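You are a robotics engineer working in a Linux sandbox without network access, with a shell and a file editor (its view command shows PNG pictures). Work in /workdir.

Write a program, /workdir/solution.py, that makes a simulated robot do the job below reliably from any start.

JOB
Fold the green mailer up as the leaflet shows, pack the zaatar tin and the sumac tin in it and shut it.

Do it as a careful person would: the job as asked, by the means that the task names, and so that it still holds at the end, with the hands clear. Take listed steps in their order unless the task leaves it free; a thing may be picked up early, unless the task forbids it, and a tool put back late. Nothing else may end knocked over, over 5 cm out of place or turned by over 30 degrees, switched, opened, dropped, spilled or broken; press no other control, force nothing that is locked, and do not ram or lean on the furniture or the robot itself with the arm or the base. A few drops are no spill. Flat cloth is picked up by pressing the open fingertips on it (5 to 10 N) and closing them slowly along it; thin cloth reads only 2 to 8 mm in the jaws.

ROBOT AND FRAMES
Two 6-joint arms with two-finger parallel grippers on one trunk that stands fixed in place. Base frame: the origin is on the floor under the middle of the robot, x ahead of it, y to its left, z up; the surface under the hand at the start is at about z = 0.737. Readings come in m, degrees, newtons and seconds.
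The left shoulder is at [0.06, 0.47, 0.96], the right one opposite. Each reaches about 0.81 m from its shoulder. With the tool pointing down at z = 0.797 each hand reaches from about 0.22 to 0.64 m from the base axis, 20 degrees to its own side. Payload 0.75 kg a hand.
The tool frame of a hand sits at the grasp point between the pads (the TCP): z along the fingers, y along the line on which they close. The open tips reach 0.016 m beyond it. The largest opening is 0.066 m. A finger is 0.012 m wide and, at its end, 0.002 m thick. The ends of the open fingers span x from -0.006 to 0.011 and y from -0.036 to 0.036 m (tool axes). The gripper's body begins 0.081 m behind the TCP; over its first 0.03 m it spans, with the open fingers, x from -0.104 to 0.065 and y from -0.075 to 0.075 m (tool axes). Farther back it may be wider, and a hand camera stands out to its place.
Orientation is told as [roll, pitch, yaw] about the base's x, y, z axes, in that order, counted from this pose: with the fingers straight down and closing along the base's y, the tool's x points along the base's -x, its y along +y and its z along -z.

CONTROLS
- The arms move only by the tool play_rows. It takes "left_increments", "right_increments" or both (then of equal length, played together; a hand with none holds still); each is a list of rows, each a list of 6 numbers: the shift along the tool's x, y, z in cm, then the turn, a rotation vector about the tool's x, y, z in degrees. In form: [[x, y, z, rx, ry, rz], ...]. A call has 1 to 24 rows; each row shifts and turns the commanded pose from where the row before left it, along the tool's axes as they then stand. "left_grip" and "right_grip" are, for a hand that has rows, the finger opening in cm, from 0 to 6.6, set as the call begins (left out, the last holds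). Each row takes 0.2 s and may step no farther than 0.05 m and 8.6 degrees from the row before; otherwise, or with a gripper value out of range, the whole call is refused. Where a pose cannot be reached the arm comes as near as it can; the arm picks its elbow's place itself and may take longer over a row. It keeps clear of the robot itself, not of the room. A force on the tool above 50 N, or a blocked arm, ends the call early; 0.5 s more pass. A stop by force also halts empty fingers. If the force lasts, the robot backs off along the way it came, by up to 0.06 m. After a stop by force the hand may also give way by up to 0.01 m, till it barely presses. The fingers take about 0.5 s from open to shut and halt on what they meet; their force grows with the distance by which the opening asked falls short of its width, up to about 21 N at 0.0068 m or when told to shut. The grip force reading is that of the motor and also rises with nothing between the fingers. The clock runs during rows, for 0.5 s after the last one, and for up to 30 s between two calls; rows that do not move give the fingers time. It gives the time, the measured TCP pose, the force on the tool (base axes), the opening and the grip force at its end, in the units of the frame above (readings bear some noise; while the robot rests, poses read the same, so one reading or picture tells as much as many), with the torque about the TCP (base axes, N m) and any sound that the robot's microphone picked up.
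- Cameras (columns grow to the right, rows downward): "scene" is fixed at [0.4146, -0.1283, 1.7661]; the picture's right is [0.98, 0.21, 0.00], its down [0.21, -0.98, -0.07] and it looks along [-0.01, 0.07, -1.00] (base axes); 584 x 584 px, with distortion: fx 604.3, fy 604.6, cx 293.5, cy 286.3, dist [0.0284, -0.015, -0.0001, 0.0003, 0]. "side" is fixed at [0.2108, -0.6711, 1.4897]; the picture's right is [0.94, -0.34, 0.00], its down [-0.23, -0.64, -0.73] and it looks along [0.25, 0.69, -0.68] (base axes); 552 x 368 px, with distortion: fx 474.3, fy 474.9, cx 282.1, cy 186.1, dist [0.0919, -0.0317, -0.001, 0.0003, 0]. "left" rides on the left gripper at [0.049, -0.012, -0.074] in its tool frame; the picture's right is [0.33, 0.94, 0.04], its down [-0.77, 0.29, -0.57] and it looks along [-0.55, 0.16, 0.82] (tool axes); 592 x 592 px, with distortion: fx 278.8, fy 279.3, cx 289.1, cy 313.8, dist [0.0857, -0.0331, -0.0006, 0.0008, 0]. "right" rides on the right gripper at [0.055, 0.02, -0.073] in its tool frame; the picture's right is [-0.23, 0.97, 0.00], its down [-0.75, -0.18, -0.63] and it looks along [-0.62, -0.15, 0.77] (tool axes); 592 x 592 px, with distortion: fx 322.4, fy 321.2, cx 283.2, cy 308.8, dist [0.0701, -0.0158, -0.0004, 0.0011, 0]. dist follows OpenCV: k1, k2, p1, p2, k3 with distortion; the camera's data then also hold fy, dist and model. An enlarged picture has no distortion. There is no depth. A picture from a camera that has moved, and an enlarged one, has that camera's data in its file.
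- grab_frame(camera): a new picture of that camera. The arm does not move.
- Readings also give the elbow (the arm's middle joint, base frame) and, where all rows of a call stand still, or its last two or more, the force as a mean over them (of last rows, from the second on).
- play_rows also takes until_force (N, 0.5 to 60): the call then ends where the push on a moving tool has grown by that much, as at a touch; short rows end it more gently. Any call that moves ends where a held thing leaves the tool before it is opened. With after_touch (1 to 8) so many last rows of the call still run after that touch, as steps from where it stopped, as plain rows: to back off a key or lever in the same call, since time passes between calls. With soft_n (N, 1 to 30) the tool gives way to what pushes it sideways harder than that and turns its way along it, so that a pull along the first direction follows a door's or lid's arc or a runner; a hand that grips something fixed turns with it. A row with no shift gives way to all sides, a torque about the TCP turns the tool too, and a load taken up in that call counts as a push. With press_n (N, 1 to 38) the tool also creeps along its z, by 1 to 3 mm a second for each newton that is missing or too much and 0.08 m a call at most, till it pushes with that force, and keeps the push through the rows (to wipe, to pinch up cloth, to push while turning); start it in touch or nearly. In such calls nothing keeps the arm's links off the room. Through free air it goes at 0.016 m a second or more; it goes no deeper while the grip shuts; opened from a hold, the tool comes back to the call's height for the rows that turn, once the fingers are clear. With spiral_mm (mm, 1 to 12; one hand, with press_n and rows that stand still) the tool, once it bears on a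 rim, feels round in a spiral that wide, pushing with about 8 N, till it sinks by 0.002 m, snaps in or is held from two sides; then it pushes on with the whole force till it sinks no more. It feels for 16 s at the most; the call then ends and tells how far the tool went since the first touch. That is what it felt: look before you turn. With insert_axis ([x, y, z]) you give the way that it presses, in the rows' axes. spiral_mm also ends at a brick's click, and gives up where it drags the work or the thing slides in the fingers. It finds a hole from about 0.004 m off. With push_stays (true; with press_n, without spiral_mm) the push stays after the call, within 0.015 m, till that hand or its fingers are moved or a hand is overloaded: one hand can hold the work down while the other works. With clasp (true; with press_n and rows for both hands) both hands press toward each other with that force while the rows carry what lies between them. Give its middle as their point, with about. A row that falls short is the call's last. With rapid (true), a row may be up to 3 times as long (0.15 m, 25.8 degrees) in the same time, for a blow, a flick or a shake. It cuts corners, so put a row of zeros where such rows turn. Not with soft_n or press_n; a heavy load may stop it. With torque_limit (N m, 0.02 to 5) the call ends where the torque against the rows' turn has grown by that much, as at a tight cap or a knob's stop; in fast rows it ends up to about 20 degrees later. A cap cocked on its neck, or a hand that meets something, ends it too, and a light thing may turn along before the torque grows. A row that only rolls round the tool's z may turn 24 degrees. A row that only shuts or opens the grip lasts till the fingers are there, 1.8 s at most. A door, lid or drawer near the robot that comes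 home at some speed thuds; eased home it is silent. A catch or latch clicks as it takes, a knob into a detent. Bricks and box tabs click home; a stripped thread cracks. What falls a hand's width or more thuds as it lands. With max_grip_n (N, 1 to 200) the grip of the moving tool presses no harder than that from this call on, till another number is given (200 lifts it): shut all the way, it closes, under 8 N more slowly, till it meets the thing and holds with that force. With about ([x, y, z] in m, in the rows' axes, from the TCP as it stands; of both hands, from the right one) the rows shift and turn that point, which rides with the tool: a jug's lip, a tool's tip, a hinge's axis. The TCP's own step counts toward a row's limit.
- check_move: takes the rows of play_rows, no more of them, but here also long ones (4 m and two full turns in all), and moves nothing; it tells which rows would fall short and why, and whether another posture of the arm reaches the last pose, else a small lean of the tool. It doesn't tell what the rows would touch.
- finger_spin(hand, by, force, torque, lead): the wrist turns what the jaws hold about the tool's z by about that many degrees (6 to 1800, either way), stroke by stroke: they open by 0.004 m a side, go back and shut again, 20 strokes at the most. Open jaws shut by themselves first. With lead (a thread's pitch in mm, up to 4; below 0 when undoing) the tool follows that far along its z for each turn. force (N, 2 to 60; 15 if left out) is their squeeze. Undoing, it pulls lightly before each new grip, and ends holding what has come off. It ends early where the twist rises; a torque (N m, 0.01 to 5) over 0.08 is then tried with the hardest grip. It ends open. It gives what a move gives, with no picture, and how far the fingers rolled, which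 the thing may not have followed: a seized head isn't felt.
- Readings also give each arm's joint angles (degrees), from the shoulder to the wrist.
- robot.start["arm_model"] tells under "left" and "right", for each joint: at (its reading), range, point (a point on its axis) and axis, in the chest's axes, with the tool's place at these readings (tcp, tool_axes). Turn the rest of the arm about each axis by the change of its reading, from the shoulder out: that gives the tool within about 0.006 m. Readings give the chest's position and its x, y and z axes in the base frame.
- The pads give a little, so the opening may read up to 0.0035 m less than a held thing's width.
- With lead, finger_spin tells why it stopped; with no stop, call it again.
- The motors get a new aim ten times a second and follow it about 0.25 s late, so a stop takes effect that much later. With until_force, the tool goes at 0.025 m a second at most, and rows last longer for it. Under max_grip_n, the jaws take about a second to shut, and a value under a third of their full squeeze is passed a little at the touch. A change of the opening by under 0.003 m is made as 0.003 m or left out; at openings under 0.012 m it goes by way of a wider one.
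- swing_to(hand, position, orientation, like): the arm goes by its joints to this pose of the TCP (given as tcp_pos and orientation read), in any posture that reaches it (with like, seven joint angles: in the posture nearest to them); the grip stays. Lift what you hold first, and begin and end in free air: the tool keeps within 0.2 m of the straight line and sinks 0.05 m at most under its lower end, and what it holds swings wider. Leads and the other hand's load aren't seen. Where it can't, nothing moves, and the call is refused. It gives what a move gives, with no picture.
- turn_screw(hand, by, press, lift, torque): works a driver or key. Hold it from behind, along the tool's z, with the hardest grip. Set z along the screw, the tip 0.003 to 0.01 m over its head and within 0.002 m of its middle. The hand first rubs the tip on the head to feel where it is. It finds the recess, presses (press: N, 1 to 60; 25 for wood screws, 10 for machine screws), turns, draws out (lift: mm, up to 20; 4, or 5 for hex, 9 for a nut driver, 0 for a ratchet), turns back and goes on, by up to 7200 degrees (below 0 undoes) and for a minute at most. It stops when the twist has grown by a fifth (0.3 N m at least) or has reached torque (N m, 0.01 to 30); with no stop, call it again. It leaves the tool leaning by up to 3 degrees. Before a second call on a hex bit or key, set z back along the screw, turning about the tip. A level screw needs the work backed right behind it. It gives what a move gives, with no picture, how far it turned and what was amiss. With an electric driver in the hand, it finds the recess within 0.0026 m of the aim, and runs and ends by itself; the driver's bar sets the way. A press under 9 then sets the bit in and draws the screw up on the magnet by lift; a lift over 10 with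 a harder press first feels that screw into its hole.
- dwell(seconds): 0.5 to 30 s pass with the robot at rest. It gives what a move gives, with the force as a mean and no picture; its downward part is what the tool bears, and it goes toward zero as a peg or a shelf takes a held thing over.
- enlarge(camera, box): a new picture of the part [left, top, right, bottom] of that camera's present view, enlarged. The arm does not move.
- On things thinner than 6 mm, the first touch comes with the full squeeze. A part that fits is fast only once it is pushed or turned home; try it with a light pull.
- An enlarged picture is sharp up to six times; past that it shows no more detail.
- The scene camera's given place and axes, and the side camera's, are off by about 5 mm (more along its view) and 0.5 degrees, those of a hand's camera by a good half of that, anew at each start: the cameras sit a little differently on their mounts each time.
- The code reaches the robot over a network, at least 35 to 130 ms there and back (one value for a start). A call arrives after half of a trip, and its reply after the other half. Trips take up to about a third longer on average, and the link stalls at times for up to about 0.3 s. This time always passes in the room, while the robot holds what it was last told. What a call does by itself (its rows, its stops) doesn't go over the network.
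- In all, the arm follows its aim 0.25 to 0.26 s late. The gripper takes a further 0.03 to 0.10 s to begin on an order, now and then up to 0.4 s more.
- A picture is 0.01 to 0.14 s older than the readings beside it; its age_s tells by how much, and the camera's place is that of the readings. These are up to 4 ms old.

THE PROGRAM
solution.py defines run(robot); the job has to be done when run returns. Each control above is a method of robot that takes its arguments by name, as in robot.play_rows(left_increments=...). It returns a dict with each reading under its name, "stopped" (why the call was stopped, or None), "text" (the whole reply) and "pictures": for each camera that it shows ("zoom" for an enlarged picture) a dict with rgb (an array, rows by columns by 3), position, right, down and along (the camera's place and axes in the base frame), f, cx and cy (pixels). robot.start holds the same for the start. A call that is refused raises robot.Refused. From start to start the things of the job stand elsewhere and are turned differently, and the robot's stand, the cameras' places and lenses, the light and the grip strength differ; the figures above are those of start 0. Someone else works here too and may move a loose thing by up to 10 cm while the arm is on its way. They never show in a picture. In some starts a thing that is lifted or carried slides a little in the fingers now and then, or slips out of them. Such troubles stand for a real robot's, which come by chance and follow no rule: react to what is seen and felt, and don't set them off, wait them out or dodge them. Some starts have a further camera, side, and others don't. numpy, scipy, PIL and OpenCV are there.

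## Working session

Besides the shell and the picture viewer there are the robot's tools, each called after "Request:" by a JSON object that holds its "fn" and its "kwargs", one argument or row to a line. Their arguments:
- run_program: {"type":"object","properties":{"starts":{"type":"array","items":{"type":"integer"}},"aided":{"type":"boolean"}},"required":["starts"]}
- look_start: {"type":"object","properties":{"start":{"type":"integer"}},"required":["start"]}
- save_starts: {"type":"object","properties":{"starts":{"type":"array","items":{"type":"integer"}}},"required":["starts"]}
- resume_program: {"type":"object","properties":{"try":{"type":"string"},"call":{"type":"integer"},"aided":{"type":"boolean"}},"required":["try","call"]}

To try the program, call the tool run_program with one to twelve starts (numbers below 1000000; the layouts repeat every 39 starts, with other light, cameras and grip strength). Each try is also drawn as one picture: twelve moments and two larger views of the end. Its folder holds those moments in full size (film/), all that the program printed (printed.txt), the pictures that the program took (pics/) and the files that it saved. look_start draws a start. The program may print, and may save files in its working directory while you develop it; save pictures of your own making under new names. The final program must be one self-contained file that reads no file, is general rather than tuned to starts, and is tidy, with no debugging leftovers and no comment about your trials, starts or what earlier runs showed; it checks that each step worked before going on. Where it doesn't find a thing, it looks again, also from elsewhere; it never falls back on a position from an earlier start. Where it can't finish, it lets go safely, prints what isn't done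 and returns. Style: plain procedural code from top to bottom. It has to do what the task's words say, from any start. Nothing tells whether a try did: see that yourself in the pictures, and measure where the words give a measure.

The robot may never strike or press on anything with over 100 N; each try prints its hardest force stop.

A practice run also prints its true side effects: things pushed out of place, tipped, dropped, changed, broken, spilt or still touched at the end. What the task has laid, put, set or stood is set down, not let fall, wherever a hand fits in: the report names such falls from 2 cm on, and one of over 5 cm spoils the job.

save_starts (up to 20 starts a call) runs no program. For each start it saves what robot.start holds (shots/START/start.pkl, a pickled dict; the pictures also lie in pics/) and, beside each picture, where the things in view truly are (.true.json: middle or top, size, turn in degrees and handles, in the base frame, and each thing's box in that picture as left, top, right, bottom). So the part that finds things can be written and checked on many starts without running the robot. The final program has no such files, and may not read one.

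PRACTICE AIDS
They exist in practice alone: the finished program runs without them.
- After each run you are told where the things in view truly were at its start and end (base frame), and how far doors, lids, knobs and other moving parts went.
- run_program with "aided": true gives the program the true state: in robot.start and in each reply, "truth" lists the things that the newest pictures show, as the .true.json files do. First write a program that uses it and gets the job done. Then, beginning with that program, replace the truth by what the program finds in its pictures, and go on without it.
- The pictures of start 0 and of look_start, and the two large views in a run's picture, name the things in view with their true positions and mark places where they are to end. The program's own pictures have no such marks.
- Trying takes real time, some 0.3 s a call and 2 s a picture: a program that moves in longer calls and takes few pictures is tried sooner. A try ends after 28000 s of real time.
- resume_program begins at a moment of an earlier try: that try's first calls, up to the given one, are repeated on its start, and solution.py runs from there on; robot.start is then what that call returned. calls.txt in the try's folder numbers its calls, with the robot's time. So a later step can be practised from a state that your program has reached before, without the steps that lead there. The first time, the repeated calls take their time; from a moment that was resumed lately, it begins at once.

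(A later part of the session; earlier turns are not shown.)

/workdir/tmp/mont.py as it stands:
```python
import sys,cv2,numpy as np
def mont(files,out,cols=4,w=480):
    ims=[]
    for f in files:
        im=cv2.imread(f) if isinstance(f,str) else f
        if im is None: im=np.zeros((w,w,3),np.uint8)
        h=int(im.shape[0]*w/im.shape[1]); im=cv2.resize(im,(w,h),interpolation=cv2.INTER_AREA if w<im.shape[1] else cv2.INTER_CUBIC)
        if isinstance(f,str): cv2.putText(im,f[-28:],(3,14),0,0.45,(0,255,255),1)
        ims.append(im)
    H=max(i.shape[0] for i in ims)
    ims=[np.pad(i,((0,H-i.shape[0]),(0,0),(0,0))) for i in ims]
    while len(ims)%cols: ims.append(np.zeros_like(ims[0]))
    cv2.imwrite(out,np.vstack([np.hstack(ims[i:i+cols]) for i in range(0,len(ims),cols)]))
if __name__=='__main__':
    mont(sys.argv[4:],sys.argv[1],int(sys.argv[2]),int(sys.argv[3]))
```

View /workdir/tmp/m.png

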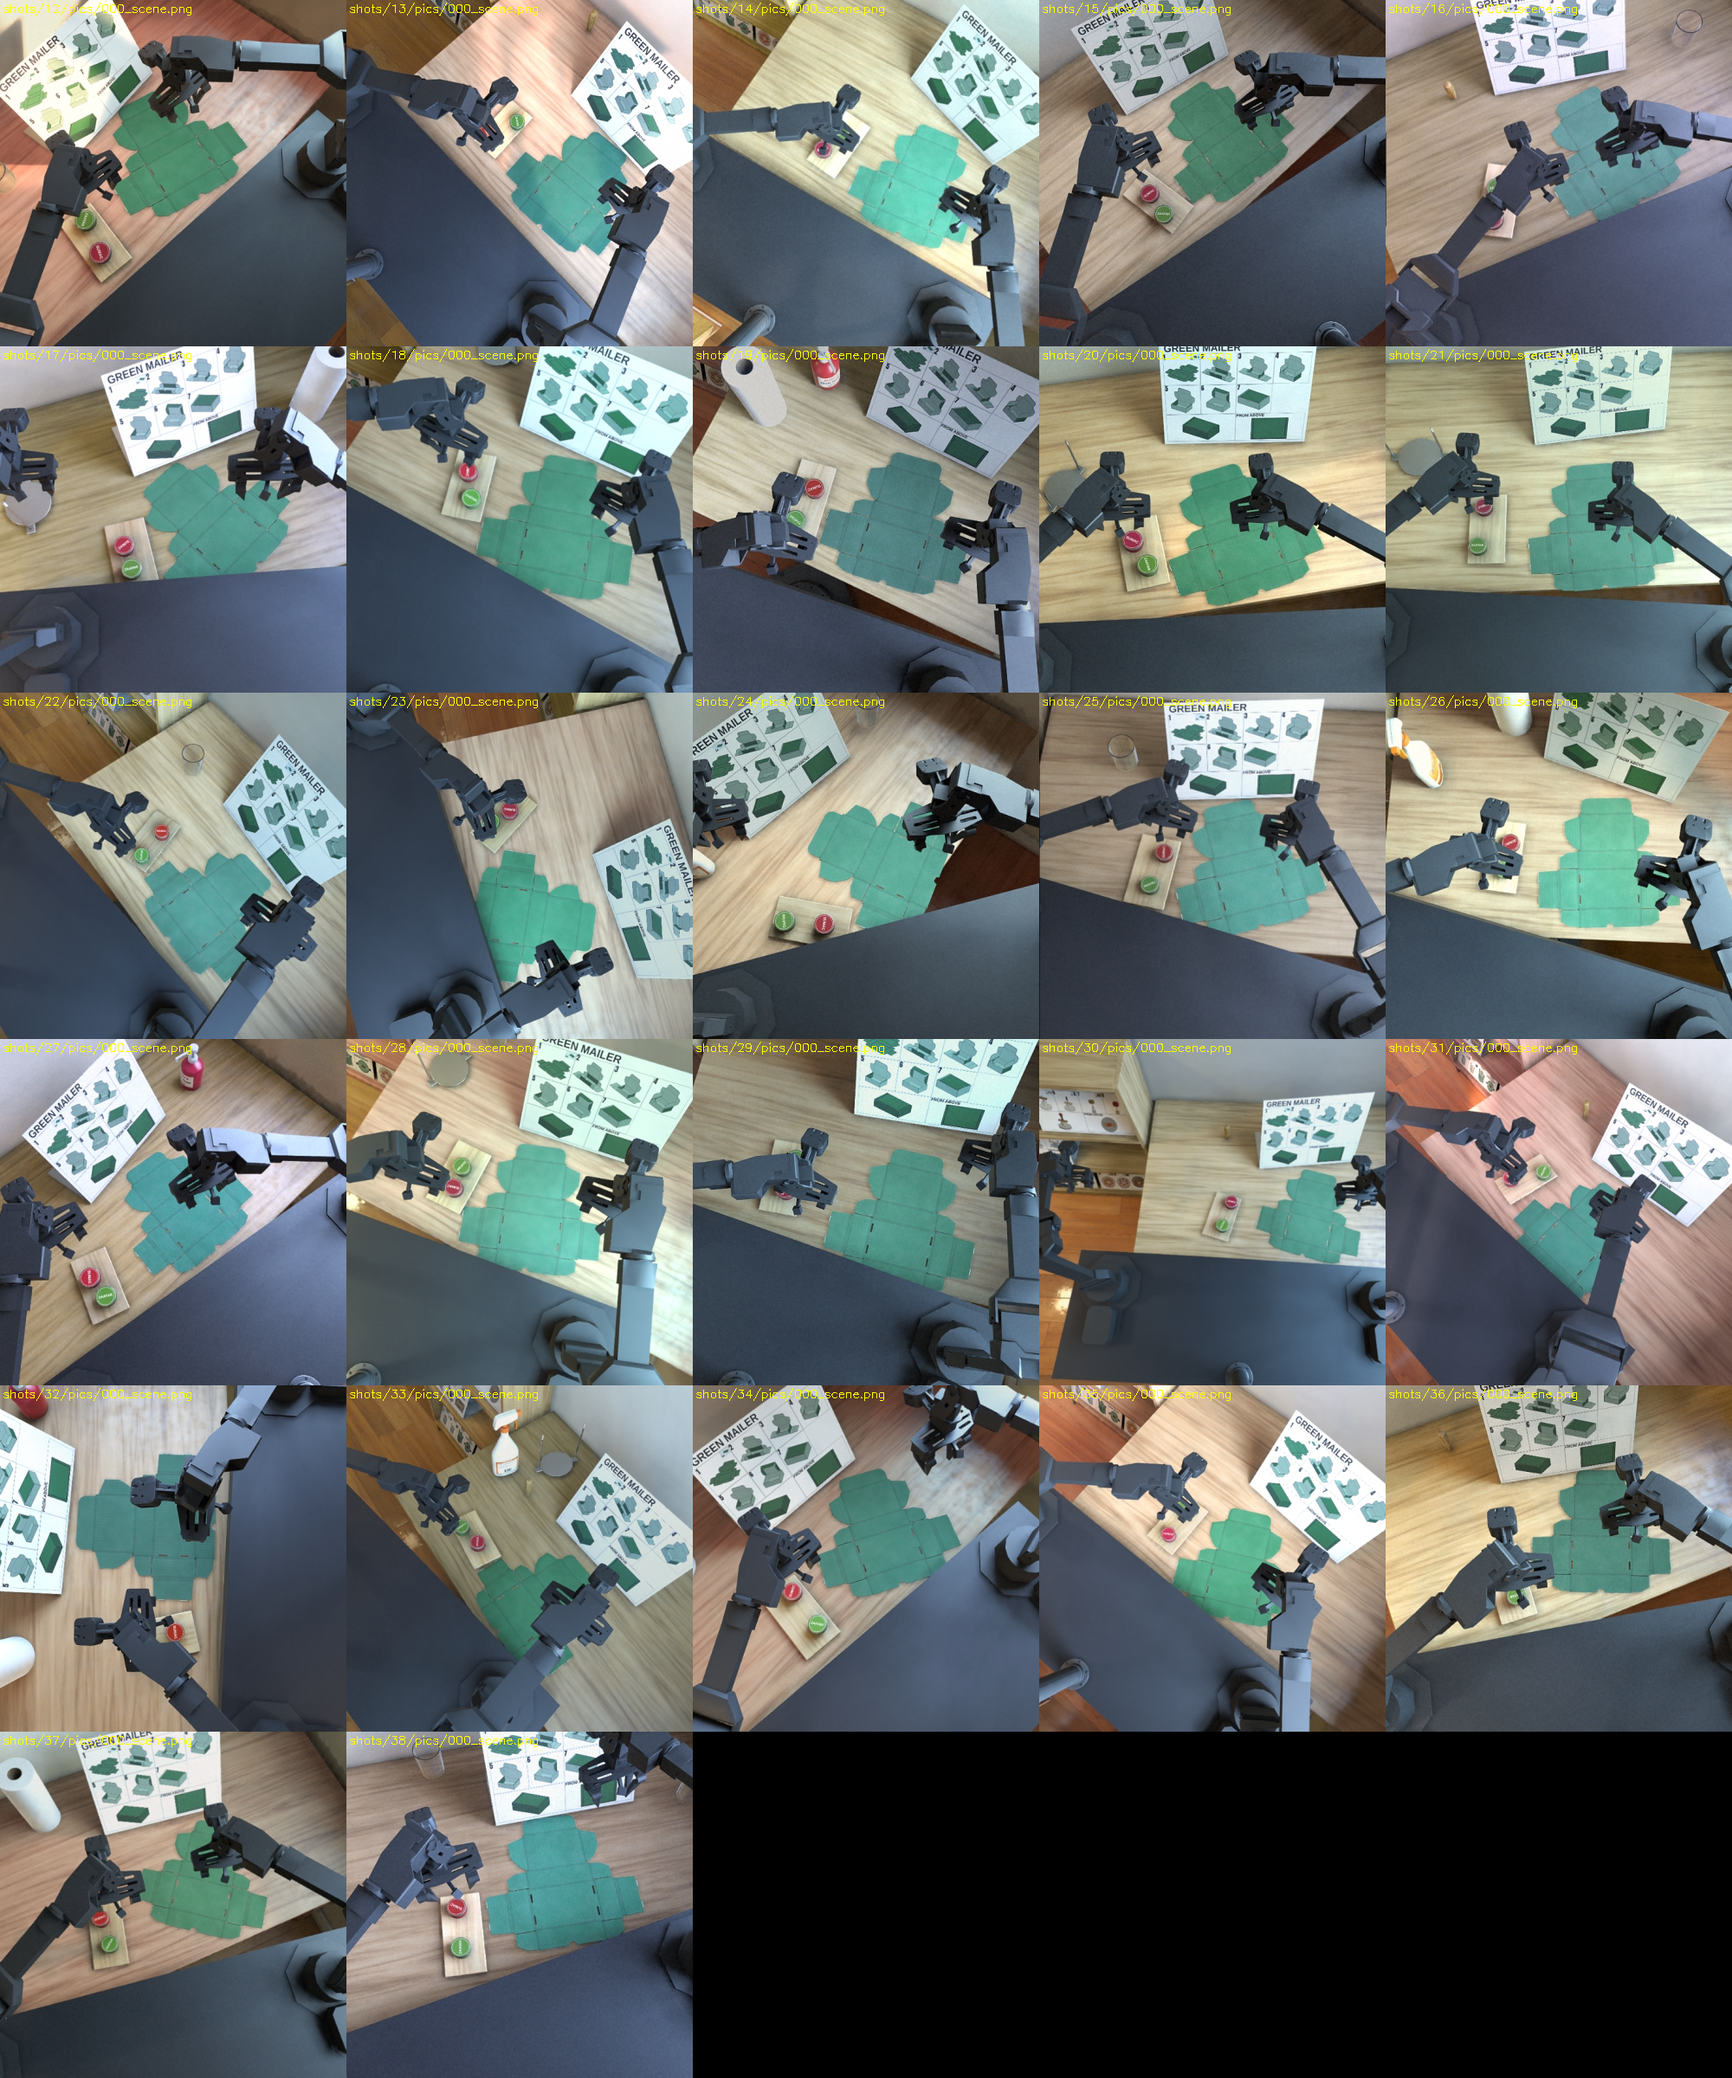

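View /workdir/tmp/m2.png

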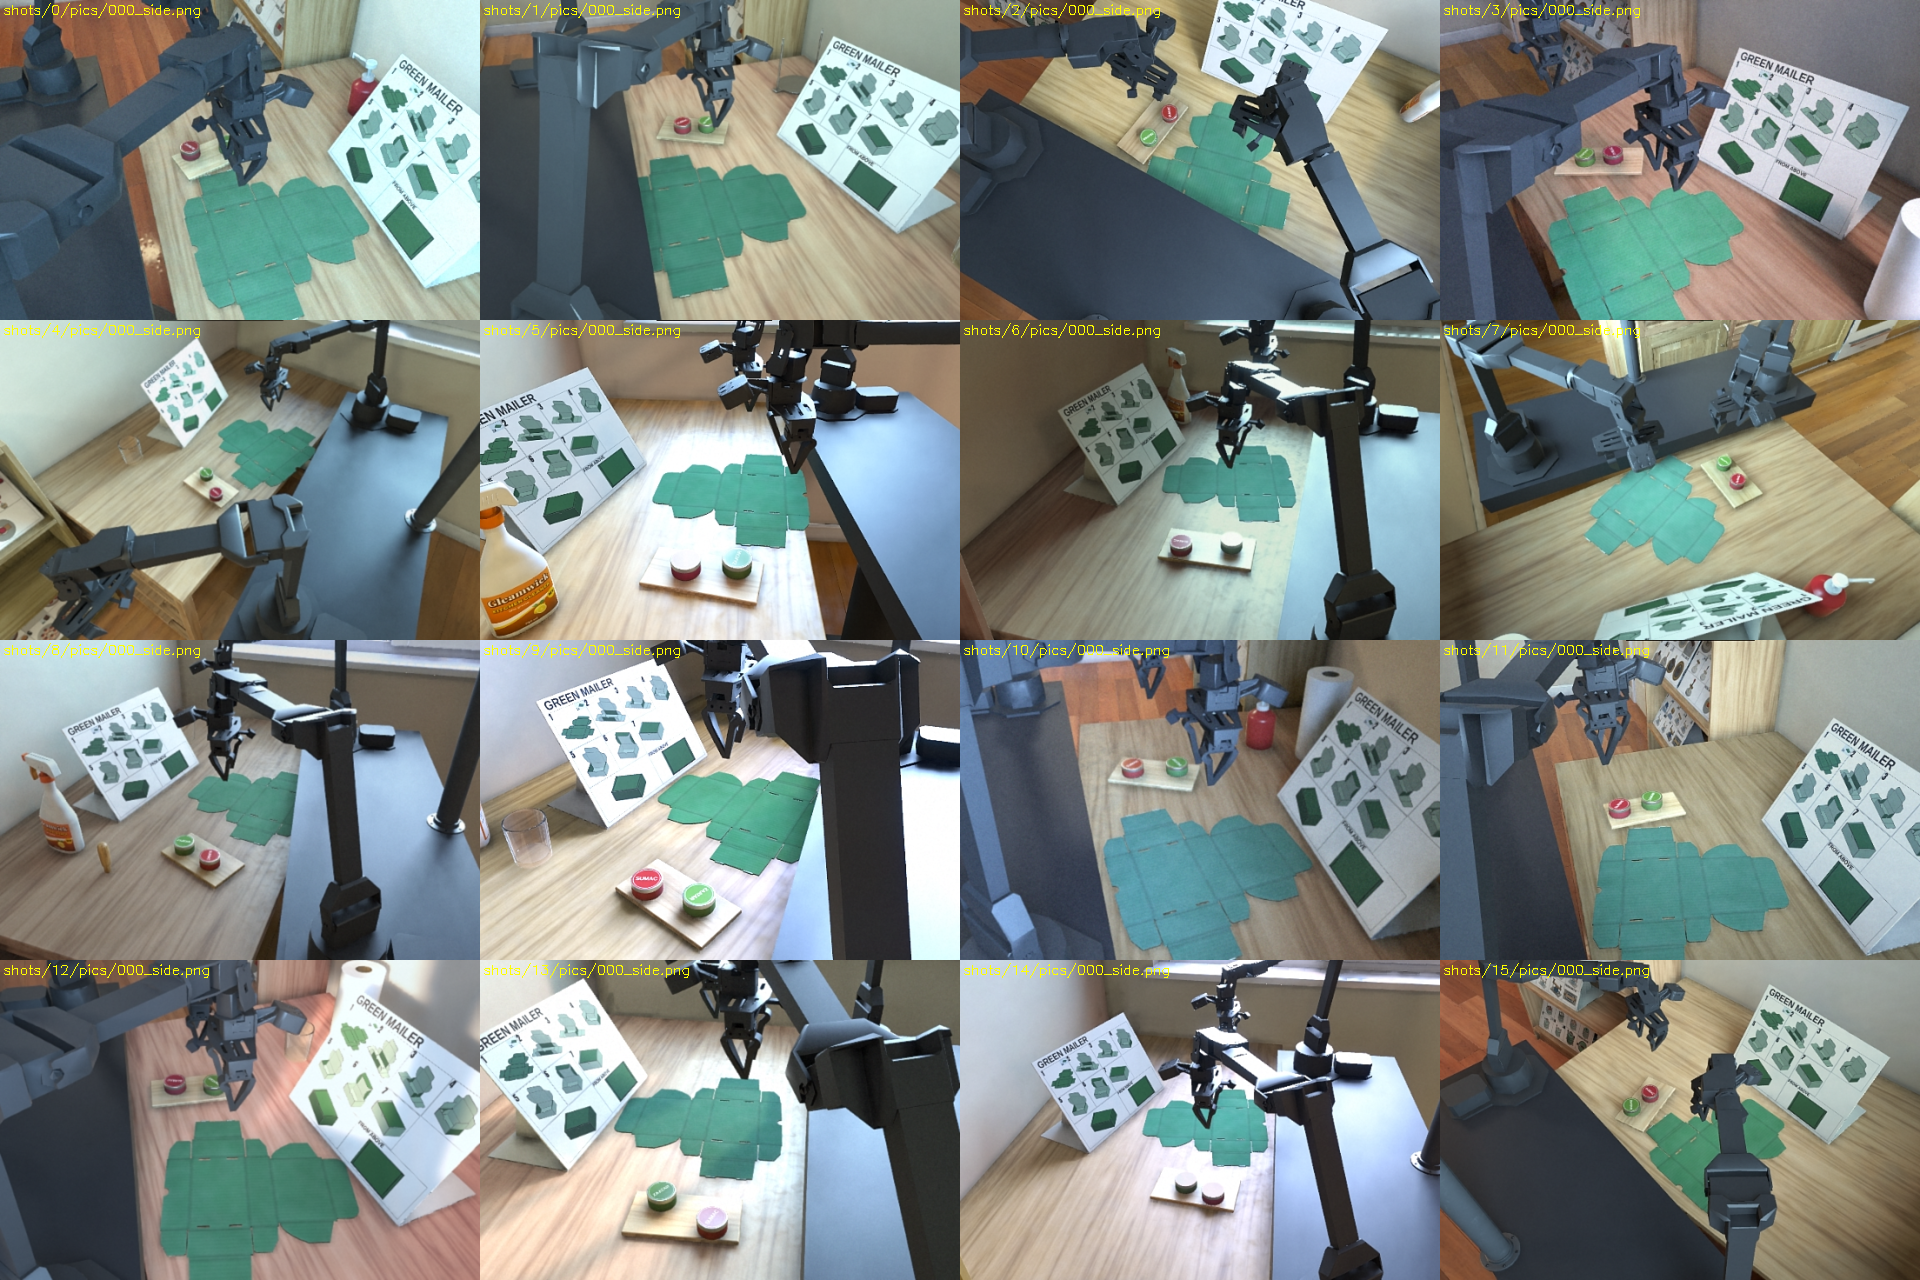

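Request:
{"fn": "run_program", "kwargs": {
  "starts": [10],
  "aided": true
}}

```text
start 10: the program ran to its end; ended at 5 s after 9 calls; force stops 0; side effects: none; picture: runs/003_start10/film.png
truly, at the start (base frame, m): green mailer middle [0.312, -0.228, 0.734], turned -87.0 degrees; zaatar tin middle [0.421, 0.118, 0.756], turned -76.0 degrees; green mailer inside top [0.316, -0.228, 0.735], turned -87.0 degrees; sumac tin middle [0.31, 0.145, 0.756], turned 32.0 degrees; green mailer back wall middle [0.398, -0.224, 0.734], turned to -0.0 degrees (shut 90.0, open 0.0); green mailer right back ear middle [0.403, -0.34, 0.734], turned to 0.0 degrees (shut 90.0, open 0.0); green mailer right outer wall middle [0.318, -0.349, 0.734], turned to -0.0 degrees (shut 90.0, open 0.0); narrow beech board middle [0.365, 0.133, 0.737], turned -118.0 degrees; green mailer lid middle [0.483, -0.219, 0.734], turned to -0.0 degrees (shut 90.0, open 0.0); green mailer right wall top middle [0.32, -0.38, 0.734], turned to 0.0 degrees (shut 90.0, open 0.0); green mailer right lid wing middle [0.49, -0.321, 0.734], turned to 0.0 degrees (shut 90.0, open 0.0); green mailer left inner wall middle [0.302, -0.047, 0.734], turned to 0.0 degrees (shut 90.0, open 0.0); green mailer front wall middle [0.226, -0.233, 0.734], turned to 0.0 degrees (shut 90.0, open 0.0); green mailer left back ear middle [0.391, -0.108, 0.734], turned to 0.0 degrees (shut 90.0, open 0.0); green mailer right inner wall middle [0.321, -0.41, 0.734], turned to 0.0 degrees (shut 90.0, open 0.0); green mailer right front ear middle [0.233, -0.349, 0.734], turned to -0.0 degrees (shut 90.0, open 0.0)
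truly, at the end (base frame, m): green mailer middle [0.312, -0.228, 0.734], turned -87.0 degrees; zaatar tin middle [0.421, 0.118, 0.756], turned -76.0 degrees; green mailer inside top [0.316, -0.228, 0.735], turned -87.0 degrees; sumac tin middle [0.31, 0.145, 0.756], turned 32.0 degrees; green mailer right inner wall middle [0.321, -0.41, 0.734], turned to 0.0 degrees (shut 90.0, open 0.0); green mailer right wall top middle [0.32, -0.38, 0.734], turned to 0.0 degrees (shut 90.0, open 0.0); green mailer right outer wall middle [0.318, -0.349, 0.734], turned to -0.0 degrees (shut 90.0, open 0.0); green mailer right front ear middle [0.233, -0.349, 0.734], turned to -0.0 degrees (shut 90.0, open 0.0); green mailer right back ear middle [0.403, -0.34, 0.734], turned to 0.0 degrees (shut 90.0, open 0.0); spray bottle middle [0.615, -0.64, 0.867], turned -87.0 degrees; green mailer right lid wing middle [0.49, -0.321, 0.734], turned to 0.0 degrees (shut 90.0, open 0.0)
truly, parts that move: green mailer back wall turns from 90 (shut) to 0 (open) degrees: -0 at the start, -0 to -0 on the way, -0 at the end; green mailer right back ear turns from 90 (shut) to 0 (open) degrees: 0 at the start, 0 to 0 on the way, 0 at the end; green mailer right outer wall turns from 90 (shut) to 0 (open) degrees: -0 at the start, -0 to -0 on the way, -0 at the end; green mailer lid turns from 90 (shut) to 0 (open) degrees: -0 at the start, -0 to -0 on the way, -0 at the end; green mailer right wall top turns from 90 (shut) to 0 (open) degrees: 0 at the start, 0 to 0 on the way, 0 at the end; green mailer right lid wing turns from 90 (shut) to 0 (open) degrees: 0 at the start, 0 to 0 on the way, 0 at the end; green mailer left inner wall turns from 90 (shut) to 0 (open) degrees: 0 at the start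, 0 to 0 on the way, 0 at the end; green mailer front wall turns from 90 (shut) to 0 (open) degrees: 0 at the start, 0 to 0 on the way, 0 at the end
t: 1.9
left_tcp_pos: [0.347, 0.0598, 1.0066]
left_orientation: [0.8, 0.5, -0.2]
left_wrist_force: [-2.0, 1.9, -0.4]
left_torque: [0.02, -0.02, 0.02]
left_grip_width: 0.0659
left_gripper_force: 0.1
left_joint angles: [55.1, 30.8, 0.0, 55.5, 0.0, 94.7, 54.9]
left_elbow: [0.177, 0.3021, 1.1869]
right_tcp_pos: [0.3028, -0.5501, 1.0463]
right_orientation: [0.2, 0.7, 0.0]
right_wrist_force: [6.3, -0.8, 2.6]
right_torque: [-0.04, -0.2, -0.02]
right_grip_width: 0.0659
right_gripper_force: 0.0
right_joint angles: [-18.2, -19.0, 0.0, 112.3, -0.1, 87.5, -18.2]
right_elbow: [0.0212, -0.4571, 1.2629]
chest position: [-0.0001, 0.0001, 0.96]
chest axes: [[1.0, -0.0001, 0.0], [0.0001, 1.0, 0.0], [0.0, 0.0, 1.0]]
t: 3.9
left_tcp_pos: [0.3009, 0.4992, 1.0469]
left_orientation: [0.1, 0.9, 0.0]
left_wrist_force: [5.9, 0.6, 2.4]
left_torque: [-0.04, 0.16, -0.01]
left_grip_width: 0.0659
left_gripper_force: 0.1
left_joint angles: [-6.7, -21.4, 0.0, 114.1, -0.2, 88.2, -6.7]
left_elbow: [0.0071, 0.4641, 1.2607]
right_tcp_pos: [0.3027, -0.55, 1.0463]
right_orientation: [0.2, 0.7, 0.0]
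right_wrist_force: [5.9, -2.1, 0.7]
right_torque: [-0.08, -0.21, 0.0]
right_grip_width: 0.0659
right_gripper_force: 0.0
right_joint angles: [-18.2, -19.0, 0.0, 112.3, -0.1, 87.5, -18.2]
right_elbow: [0.0212, -0.4571, 1.2629]
chest position: [-0.0001, 0.0001, 0.96]
chest axes: [[1.0, 0.0001, 0.0], [-0.0001, 1.0, 0.0], [0.0, 0.0, 1.0]]
2.25 times; it has an f, cx and cy of its own {'position': array([-0.0697,  0.0377,  2.0594]), 'right': array([-0.2676, -0.9635,  0.    ]), 'down': array([-0.9069,  0.2519, -0.3378]), 'along': array([ 0.3254, -0.0904, -0.9412]), 'f': 1755.0, 'cx': 201.0, 'cy': 664.2, 'age_s': 0.09}
```

```bash
cd /workdir; ls runs/003_start10 runs/003_start10/pics runs/003_start10/film; cat runs/003_start10/calls.txt; python3 tmp/mont.py tmp/m.png 2 900 $(ls runs/003_start10/pics/*zoom*.png | tail -4)
```

```text
runs/003_start10:
calls.txt
film
film.png
pics
printed.txt
solution.py

runs/003_start10/film:
00_0s.png
01_0s.png
02_0s.png
03_4s.png
04_4s.png
05_4s.png
06_4s.png
07_4s.png
08_4s.png
09_5s.png
10_5s.png
11_5s.png

runs/003_start10/pics:
000_left.json
000_left.png
000_right.json
000_right.png
000_scene.json
000_scene.png
000_side.json
000_side.png
001_zoom.json
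001_zoom.png
004_scene.json
004_scene.png
005_zoom.json
005_zoom.png
006_zoom.json
006_zoom.png
007_zoom.json
007_zoom.png
008_zoom.json
008_zoom.png
009_zoom.json
009_zoom.png
1 0.1 s enlarge
2 1.9 s swing_to
3 3.9 s swing_to
4 4.0 s grab_frame
5 4.1 s enlarge
6 4.2 s enlarge
7 4.3 s enlarge
8 4.4 s enlarge
9 4.5 s enlarge
```

View /workdir/tmp/m.png

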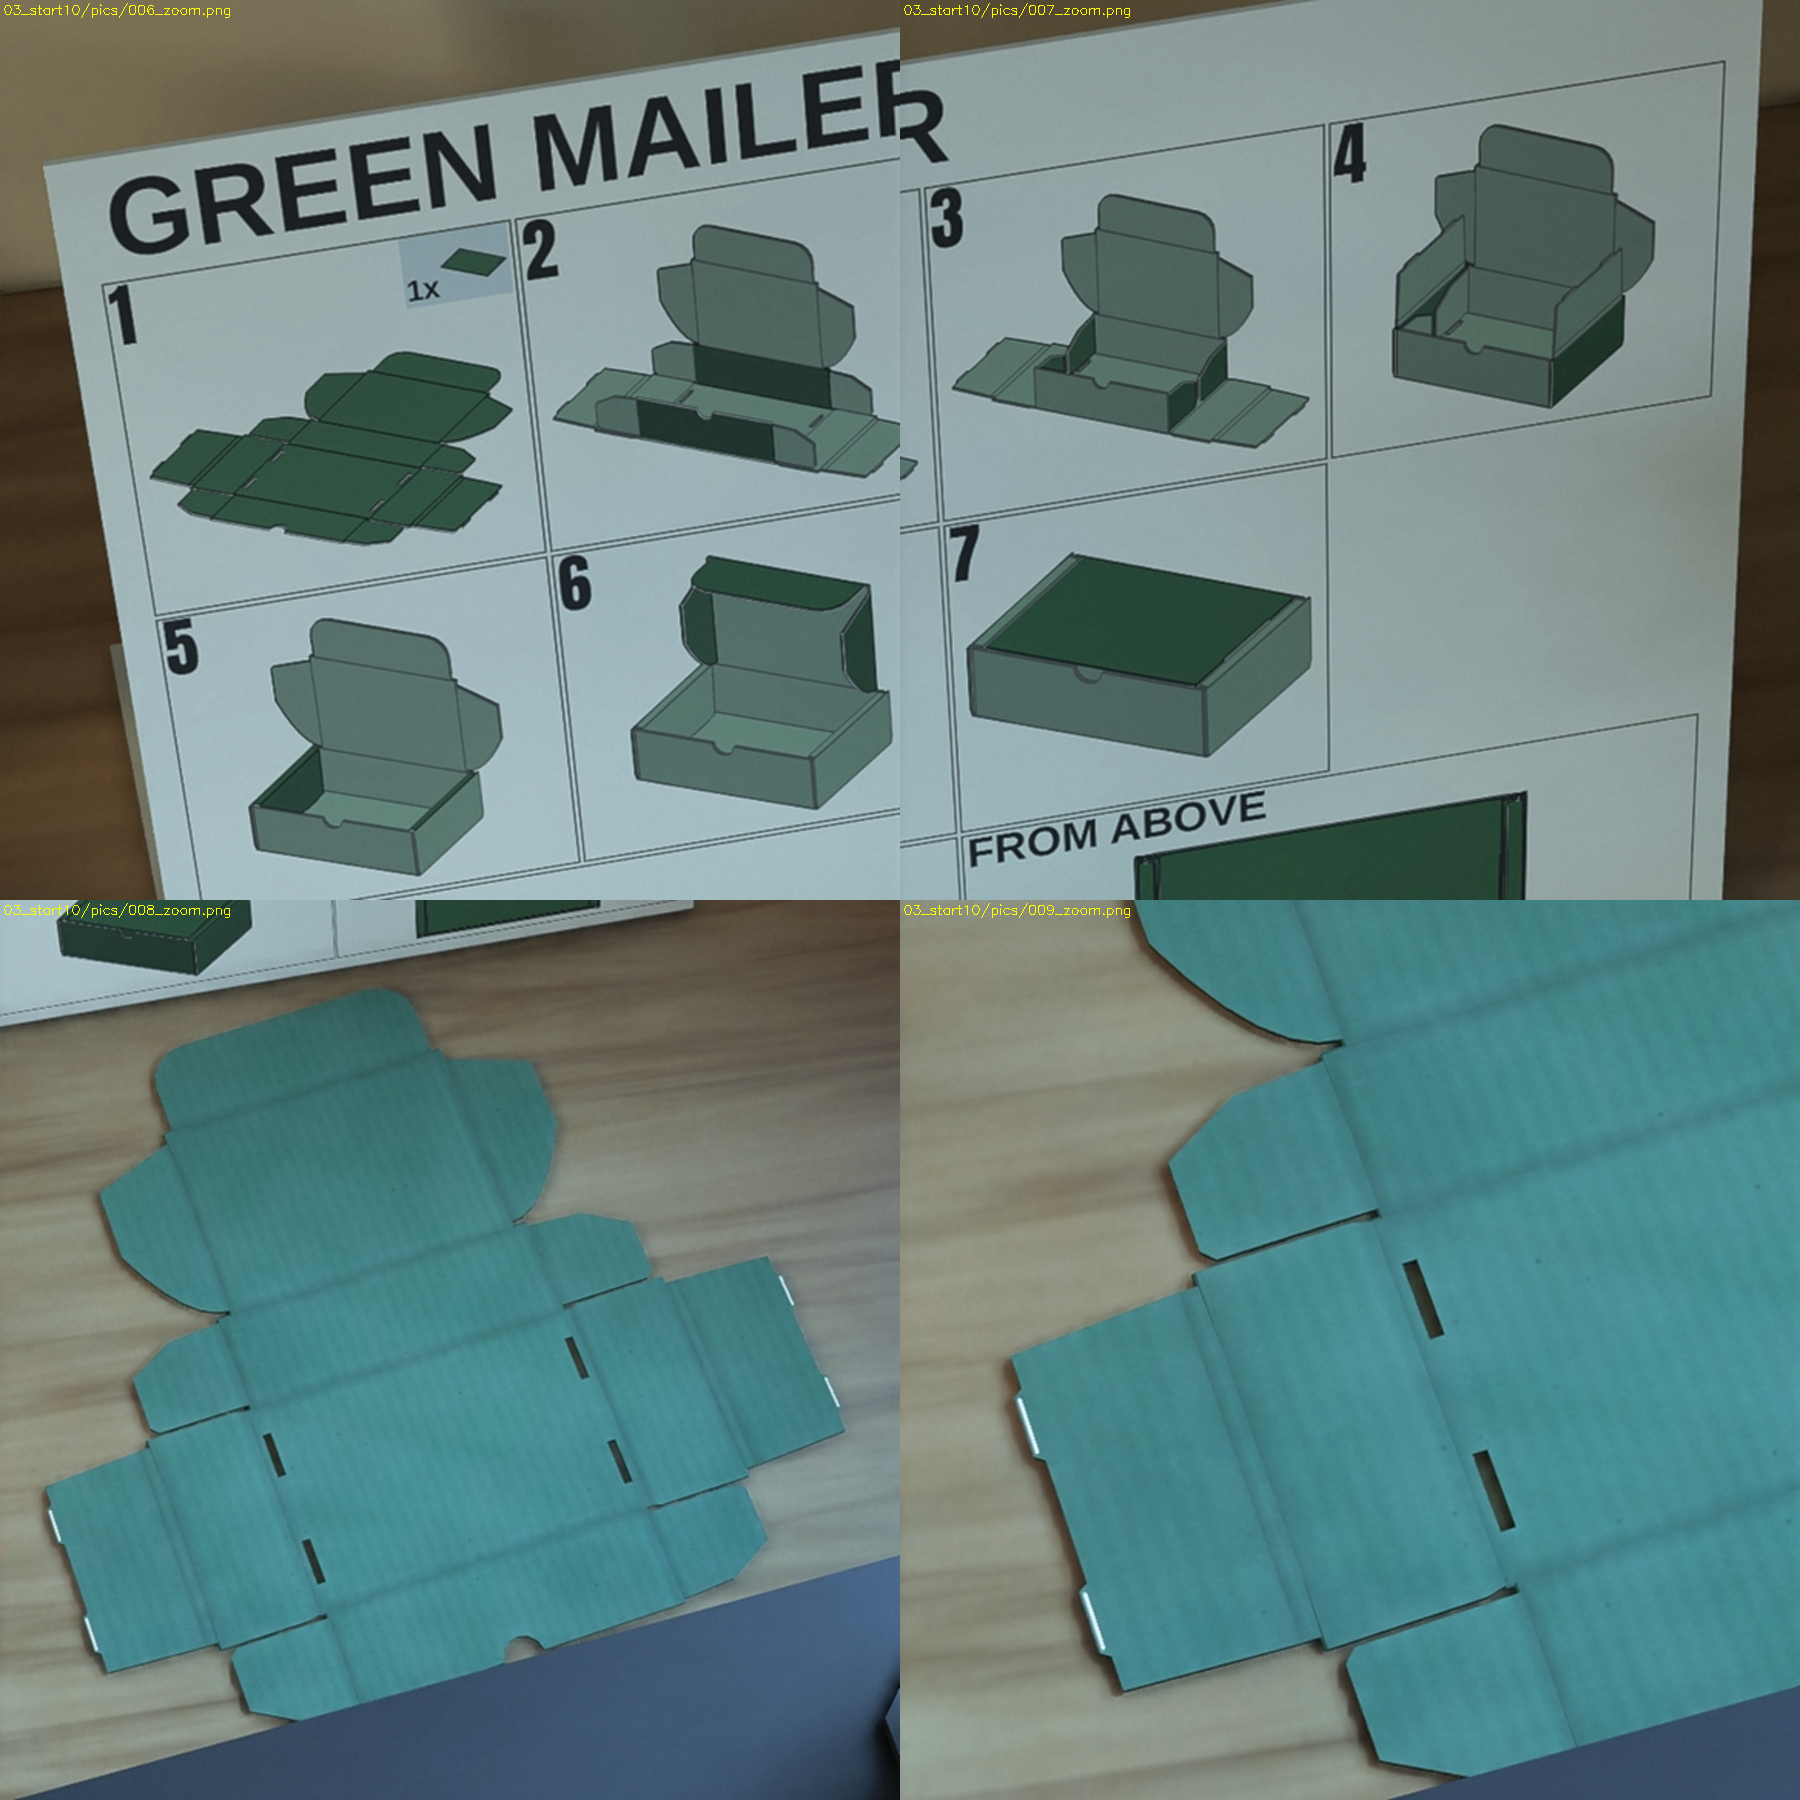

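```bash
cd /workdir; python3 - <<'E'
import json,glob,pickle,numpy as np
from collections import defaultdict
A=defaultdict(lambda:defaultdict(list))
for s in range(39):
    T={}
    for f in glob.glob(f'/workdir/shots/{s}/pics/*.true.json'):
        for t in json.load(open(f))['things']: T[t['name']]=t
    m=T['green mailer']; c=np.array(m['centre'])
    a=np.radians(m['yaw']+90)
    R=np.array([[np.cos(a),-np.sin(a),0],[np.sin(a),np.cos(a),0],[0,0,1]])
    for k,t in T.items():
        if 'pivot' in t:
            for q in('centre','pivot'): A[k][q].append((np.array(t[q])-c)@R*1000)
            A[k]['axis'].append(np.array(t['axis'])@R)
            if 'handles' in t: A[k]['h'].append((np.array(t['handles'][0])-c)@R*1000)
for k in sorted(A):
    print(k,len(A[k]['pivot']),{q:np.round(np.mean(v,0),1 if q!='axis' else 2).tolist() for q,v in A[k].items()})
for s in range(39):
    d=pickle.load(open(f'/workdir/shots/{s}/start.pkl','rb'))
    P=d['pictures']
    from scipy.spatial.transform import Rotation as Ro
    out=[s,P['scene']['position'].round(2).tolist(),P['scene']['f'],P['scene']['rgb'].shape[:2]]
    for h in('left','right'):
        R=Ro.from_euler('xyz',d[h+'_orientation'],degrees=True).as_matrix()@np.diag([-1,1,-1])
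        out+=[((P[h]['position']-d[h+'_tcp_pos'])@R*1000).round().tolist(),(P[h]['along']@R).round(2).tolist(),P[h]['f'],P[h]['rgb'].shape[:2]]
    if s<14: print(*out)
E
pip list 2>/dev/null | head -50; which gcc g++
```

```text
green mailer back wall 35 {'centre': [86.8, -0.2, 0.0], 'pivot': [59.1, -0.1, 0.0], 'axis': [-0.0, -1.0, 0.0]}
green mailer front wall 27 {'centre': [-86.2, -0.1, 0.0], 'pivot': [-58.9, -0.2, 0.0], 'axis': [0.0, 1.0, 0.0]}
green mailer left back ear 30 {'centre': [85.2, 115.9, 0.0], 'pivot': [87.2, 89.9, 0.0], 'axis': [1.0, -0.0, 0.0], 'h': [81.3, 136.9, 0.0]}
green mailer left front ear 21 {'centre': [-85.2, 115.9, 0.0], 'pivot': [-87.3, 89.9, 0.0], 'axis': [1.0, -0.0, 0.0], 'h': [-81.2, 136.8, 0.0]}
green mailer left inner wall 31 {'centre': [-0.0, 182.0, 0.0], 'pivot': [0.0, 155.1, 0.0], 'axis': [1.0, -0.0, 0.0], 'h': [0.1, 201.3, 0.0]}
green mailer left lid wing 14 {'centre': [172.8, 102.5, 0.0], 'pivot': [169.6, 82.2, 0.0], 'axis': [1.0, 0.0, 0.0], 'h': [185.5, 120.3, 0.0]}
green mailer left outer wall 30 {'centre': [-0.2, 121.0, 0.0], 'pivot': [-0.0, 93.2, 0.0], 'axis': [1.0, -0.0, 0.0]}
green mailer left wall top 34 {'centre': [0.1, 151.8, 0.0], 'pivot': [-0.0, 148.2, 0.0], 'axis': [1.0, -0.0, 0.0]}
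green mailer lid 19 {'centre': [171.5, -0.2, 0.0], 'pivot': [114.0, -0.1, 0.0], 'axis': [-0.0, -1.0, 0.0]}
green mailer right back ear 35 {'centre': [85.3, -116.0, 0.0], 'pivot': [87.3, -90.0, 0.0], 'axis': [-1.0, 0.0, 0.0], 'h': [81.4, -136.9, 0.0]}
green mailer right front ear 28 {'centre': [-85.1, -116.1, 0.0], 'pivot': [-87.2, -90.0, 0.0], 'axis': [-1.0, 0.0, 0.0], 'h': [-81.1, -137.0, 0.0]}
green mailer right inner wall 25 {'centre': [-0.0, -182.2, 0.0], 'pivot': [0.1, -155.2, 0.0], 'axis': [-1.0, 0.0, 0.0], 'h': [0.1, -201.4, 0.0]}
green mailer right lid wing 20 {'centre': [173.0, -102.1, 0.0], 'pivot': [169.9, -82.1, 0.0], 'axis': [-1.0, 0.0, 0.0], 'h': [185.8, -120.0, 0.0]}
green mailer right outer wall 38 {'centre': [0.0, -121.0, 0.0], 'pivot': [0.1, -93.4, 0.0], 'axis': [-1.0, 0.0, 0.0]}
green mailer right wall top 35 {'centre': [0.1, -151.9, 0.0], 'pivot': [0.0, -148.4, 0.0], 'axis': [-1.0, 0.0, 0.0]}
green mailer tuck flap 6 {'centre': [252.8, 0.4, 0.0], 'pivot': [228.7, 0.3, 0.0], 'axis': [0.0, -1.0, 0.0], 'h': [268.7, 0.6, 0.0]}
0 [0.41, -0.13, 1.77] 604.3 (584, 584) [50.0, -11.0, -75.0] [-0.55, 0.16, 0.82] 278.8 (592, 592) [54.0, 20.0, -74.0] [-0.62, -0.15, 0.77] 322.4 (592, 592)
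1 [0.16, 0.09, 1.77] 593.0 (584, 584) [52.0, -12.0, -71.0] [-0.55, 0.15, 0.82] 264.9 (592, 592) [50.0, 7.0, -75.0] [-0.55, -0.2, 0.81] 312.3 (592, 592)
2 [0.77, -0.4, 1.46] 598.4 (584, 584) [55.0, -9.0, -75.0] [-0.59, 0.21, 0.78] 292.8 (592, 592) [48.0, 12.0, -73.0] [-0.54, -0.15, 0.83] 269.2 (592, 592)
3 [0.29, -0.24, 1.77] 521.5 (584, 584) [57.0, -11.0, -75.0] [-0.56, 0.16, 0.81] 322.1 (592, 592) [48.0, 16.0, -70.0] [-0.58, -0.14, 0.8] 282.6 (592, 592)
4 [0.18, 0.18, 1.94] 724.2 (584, 584) [48.0, -17.0, -72.0] [-0.54, 0.2, 0.81] 282.7 (592, 592) [55.0, 19.0, -74.0] [-0.56, -0.14, 0.81] 285.0 (592, 592)
5 [0.22, -0.19, 1.69] 494.5 (584, 584) [46.0, -11.0, -69.0] [-0.57, 0.2, 0.8] 334.6 (592, 592) [49.0, 7.0, -70.0] [-0.61, -0.23, 0.76] 326.9 (592, 592)
6 [0.16, 0.09, 1.7] 530.5 (584, 584) [49.0, -11.0, -73.0] [-0.57, 0.13, 0.81] 313.8 (592, 592) [52.0, 11.0, -74.0] [-0.6, -0.21, 0.77] 300.8 (592, 592)
7 [0.17, -0.17, 1.74] 485.1 (584, 584) [51.0, -6.0, -75.0] [-0.56, 0.12, 0.82] 277.5 (592, 592) [48.0, 12.0, -73.0] [-0.64, -0.14, 0.76] 311.3 (592, 592)
8 [0.23, -0.06, 1.75] 549.0 (584, 584) [51.0, -12.0, -69.0] [-0.54, 0.08, 0.83] 265.7 (592, 592) [46.0, 11.0, -70.0] [-0.59, -0.11, 0.8] 296.7 (592, 592)
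9 [0.15, -0.18, 1.73] 521.3 (584, 584) [54.0, -14.0, -74.0] [-0.58, 0.22, 0.78] 296.9 (592, 592) [52.0, 10.0, -72.0] [-0.5, -0.16, 0.85] 336.5 (592, 592)
10 [-0.07, 0.04, 2.06] 780.3 (584, 584) [47.0, -17.0, -73.0] [-0.64, 0.1, 0.76] 262.5 (592, 592) [51.0, 14.0, -70.0] [-0.64, -0.18, 0.75] 253.6 (592, 592)
11 [0.25, 0.02, 1.76] 555.5 (584, 584) [53.0, -19.0, -74.0] [-0.61, 0.12, 0.79] 295.4 (592, 592) [48.0, 7.0, -72.0] [-0.55, -0.18, 0.82] 285.2 (592, 592)
12 [0.05, 0.08, 1.72] 585.0 (584, 584) [52.0, -9.0, -70.0] [-0.6, 0.22, 0.77] 283.4 (592, 592) [54.0, 11.0, -70.0] [-0.58, -0.11, 0.8] 262.2 (592, 592)
13 [0.24, -0.23, 1.73] 477.4 (584, 584) [55.0, -18.0, -73.0] [-0.63, 0.2, 0.75] 279.1 (592, 592) [49.0, 19.0, -72.0] [-0.53, -0.19, 0.83] 262.8 (592, 592)which: no gcc in (/usr/local/sbin:/usr/local/bin:/usr/sbin:/usr/bin:/sbin:/bin)
which: no g++ in (/usr/local/sbin:/usr/local/bin:/usr/sbin:/usr/bin:/sbin:/bin)
```

```bash
cd /workdir; python3 - <<'E'
import json,cv2,numpy as np
# rectify zoom picture into box frame
def rect(f,c,yaw,u=(-130,300),v=(-230,230),k=3,z=0.0015):
    cam=json.load(open(f+'.json')); im=cv2.imread(f+'.png')
    a=np.radians(yaw); R=np.array([[np.cos(a),-np.sin(a),0],[np.sin(a),np.cos(a),0],[0,0,1]])
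    V,U=np.meshgrid(np.arange(v[1],v[0],-1/k),np.arange(u[1],u[0],-1/k))
    P=np.stack([U/1000,V/1000,0*U+z],-1)@R.T+c-np.array(cam['position'])
    x=P@cam['right']/(P@cam['along'])*cam['f']+cam['cx']; y=P@cam['down']/(P@cam['along'])*cam['f']+cam['cy']
    o=cv2.remap(im,x.astype('f'),y.astype('f'),cv2.INTER_CUBIC)
    return o
o=rect('runs/003_start10/pics/008_zoom',np.array([0.312,-0.228,0.734]),3.0)
for t in range(-220,240,20):
    cv2.line(o,((230-t)*3,0),((230-t)*3,8),(0,0,255)); cv2.putText(o,str(t),((230-t)*3-12,22),0,0.4,(0,0,255))
for t in range(-120,300,20):
    cv2.line(o,(0,(300-t)*3),(8,(300-t)*3),(0,0,255)); cv2.putText(o,str(t),(10,(300-t)*3+4),0,0.4,(0,0,255))
cv2.imwrite('tmp/r.png',o)
E
```

```text
(no output)
```

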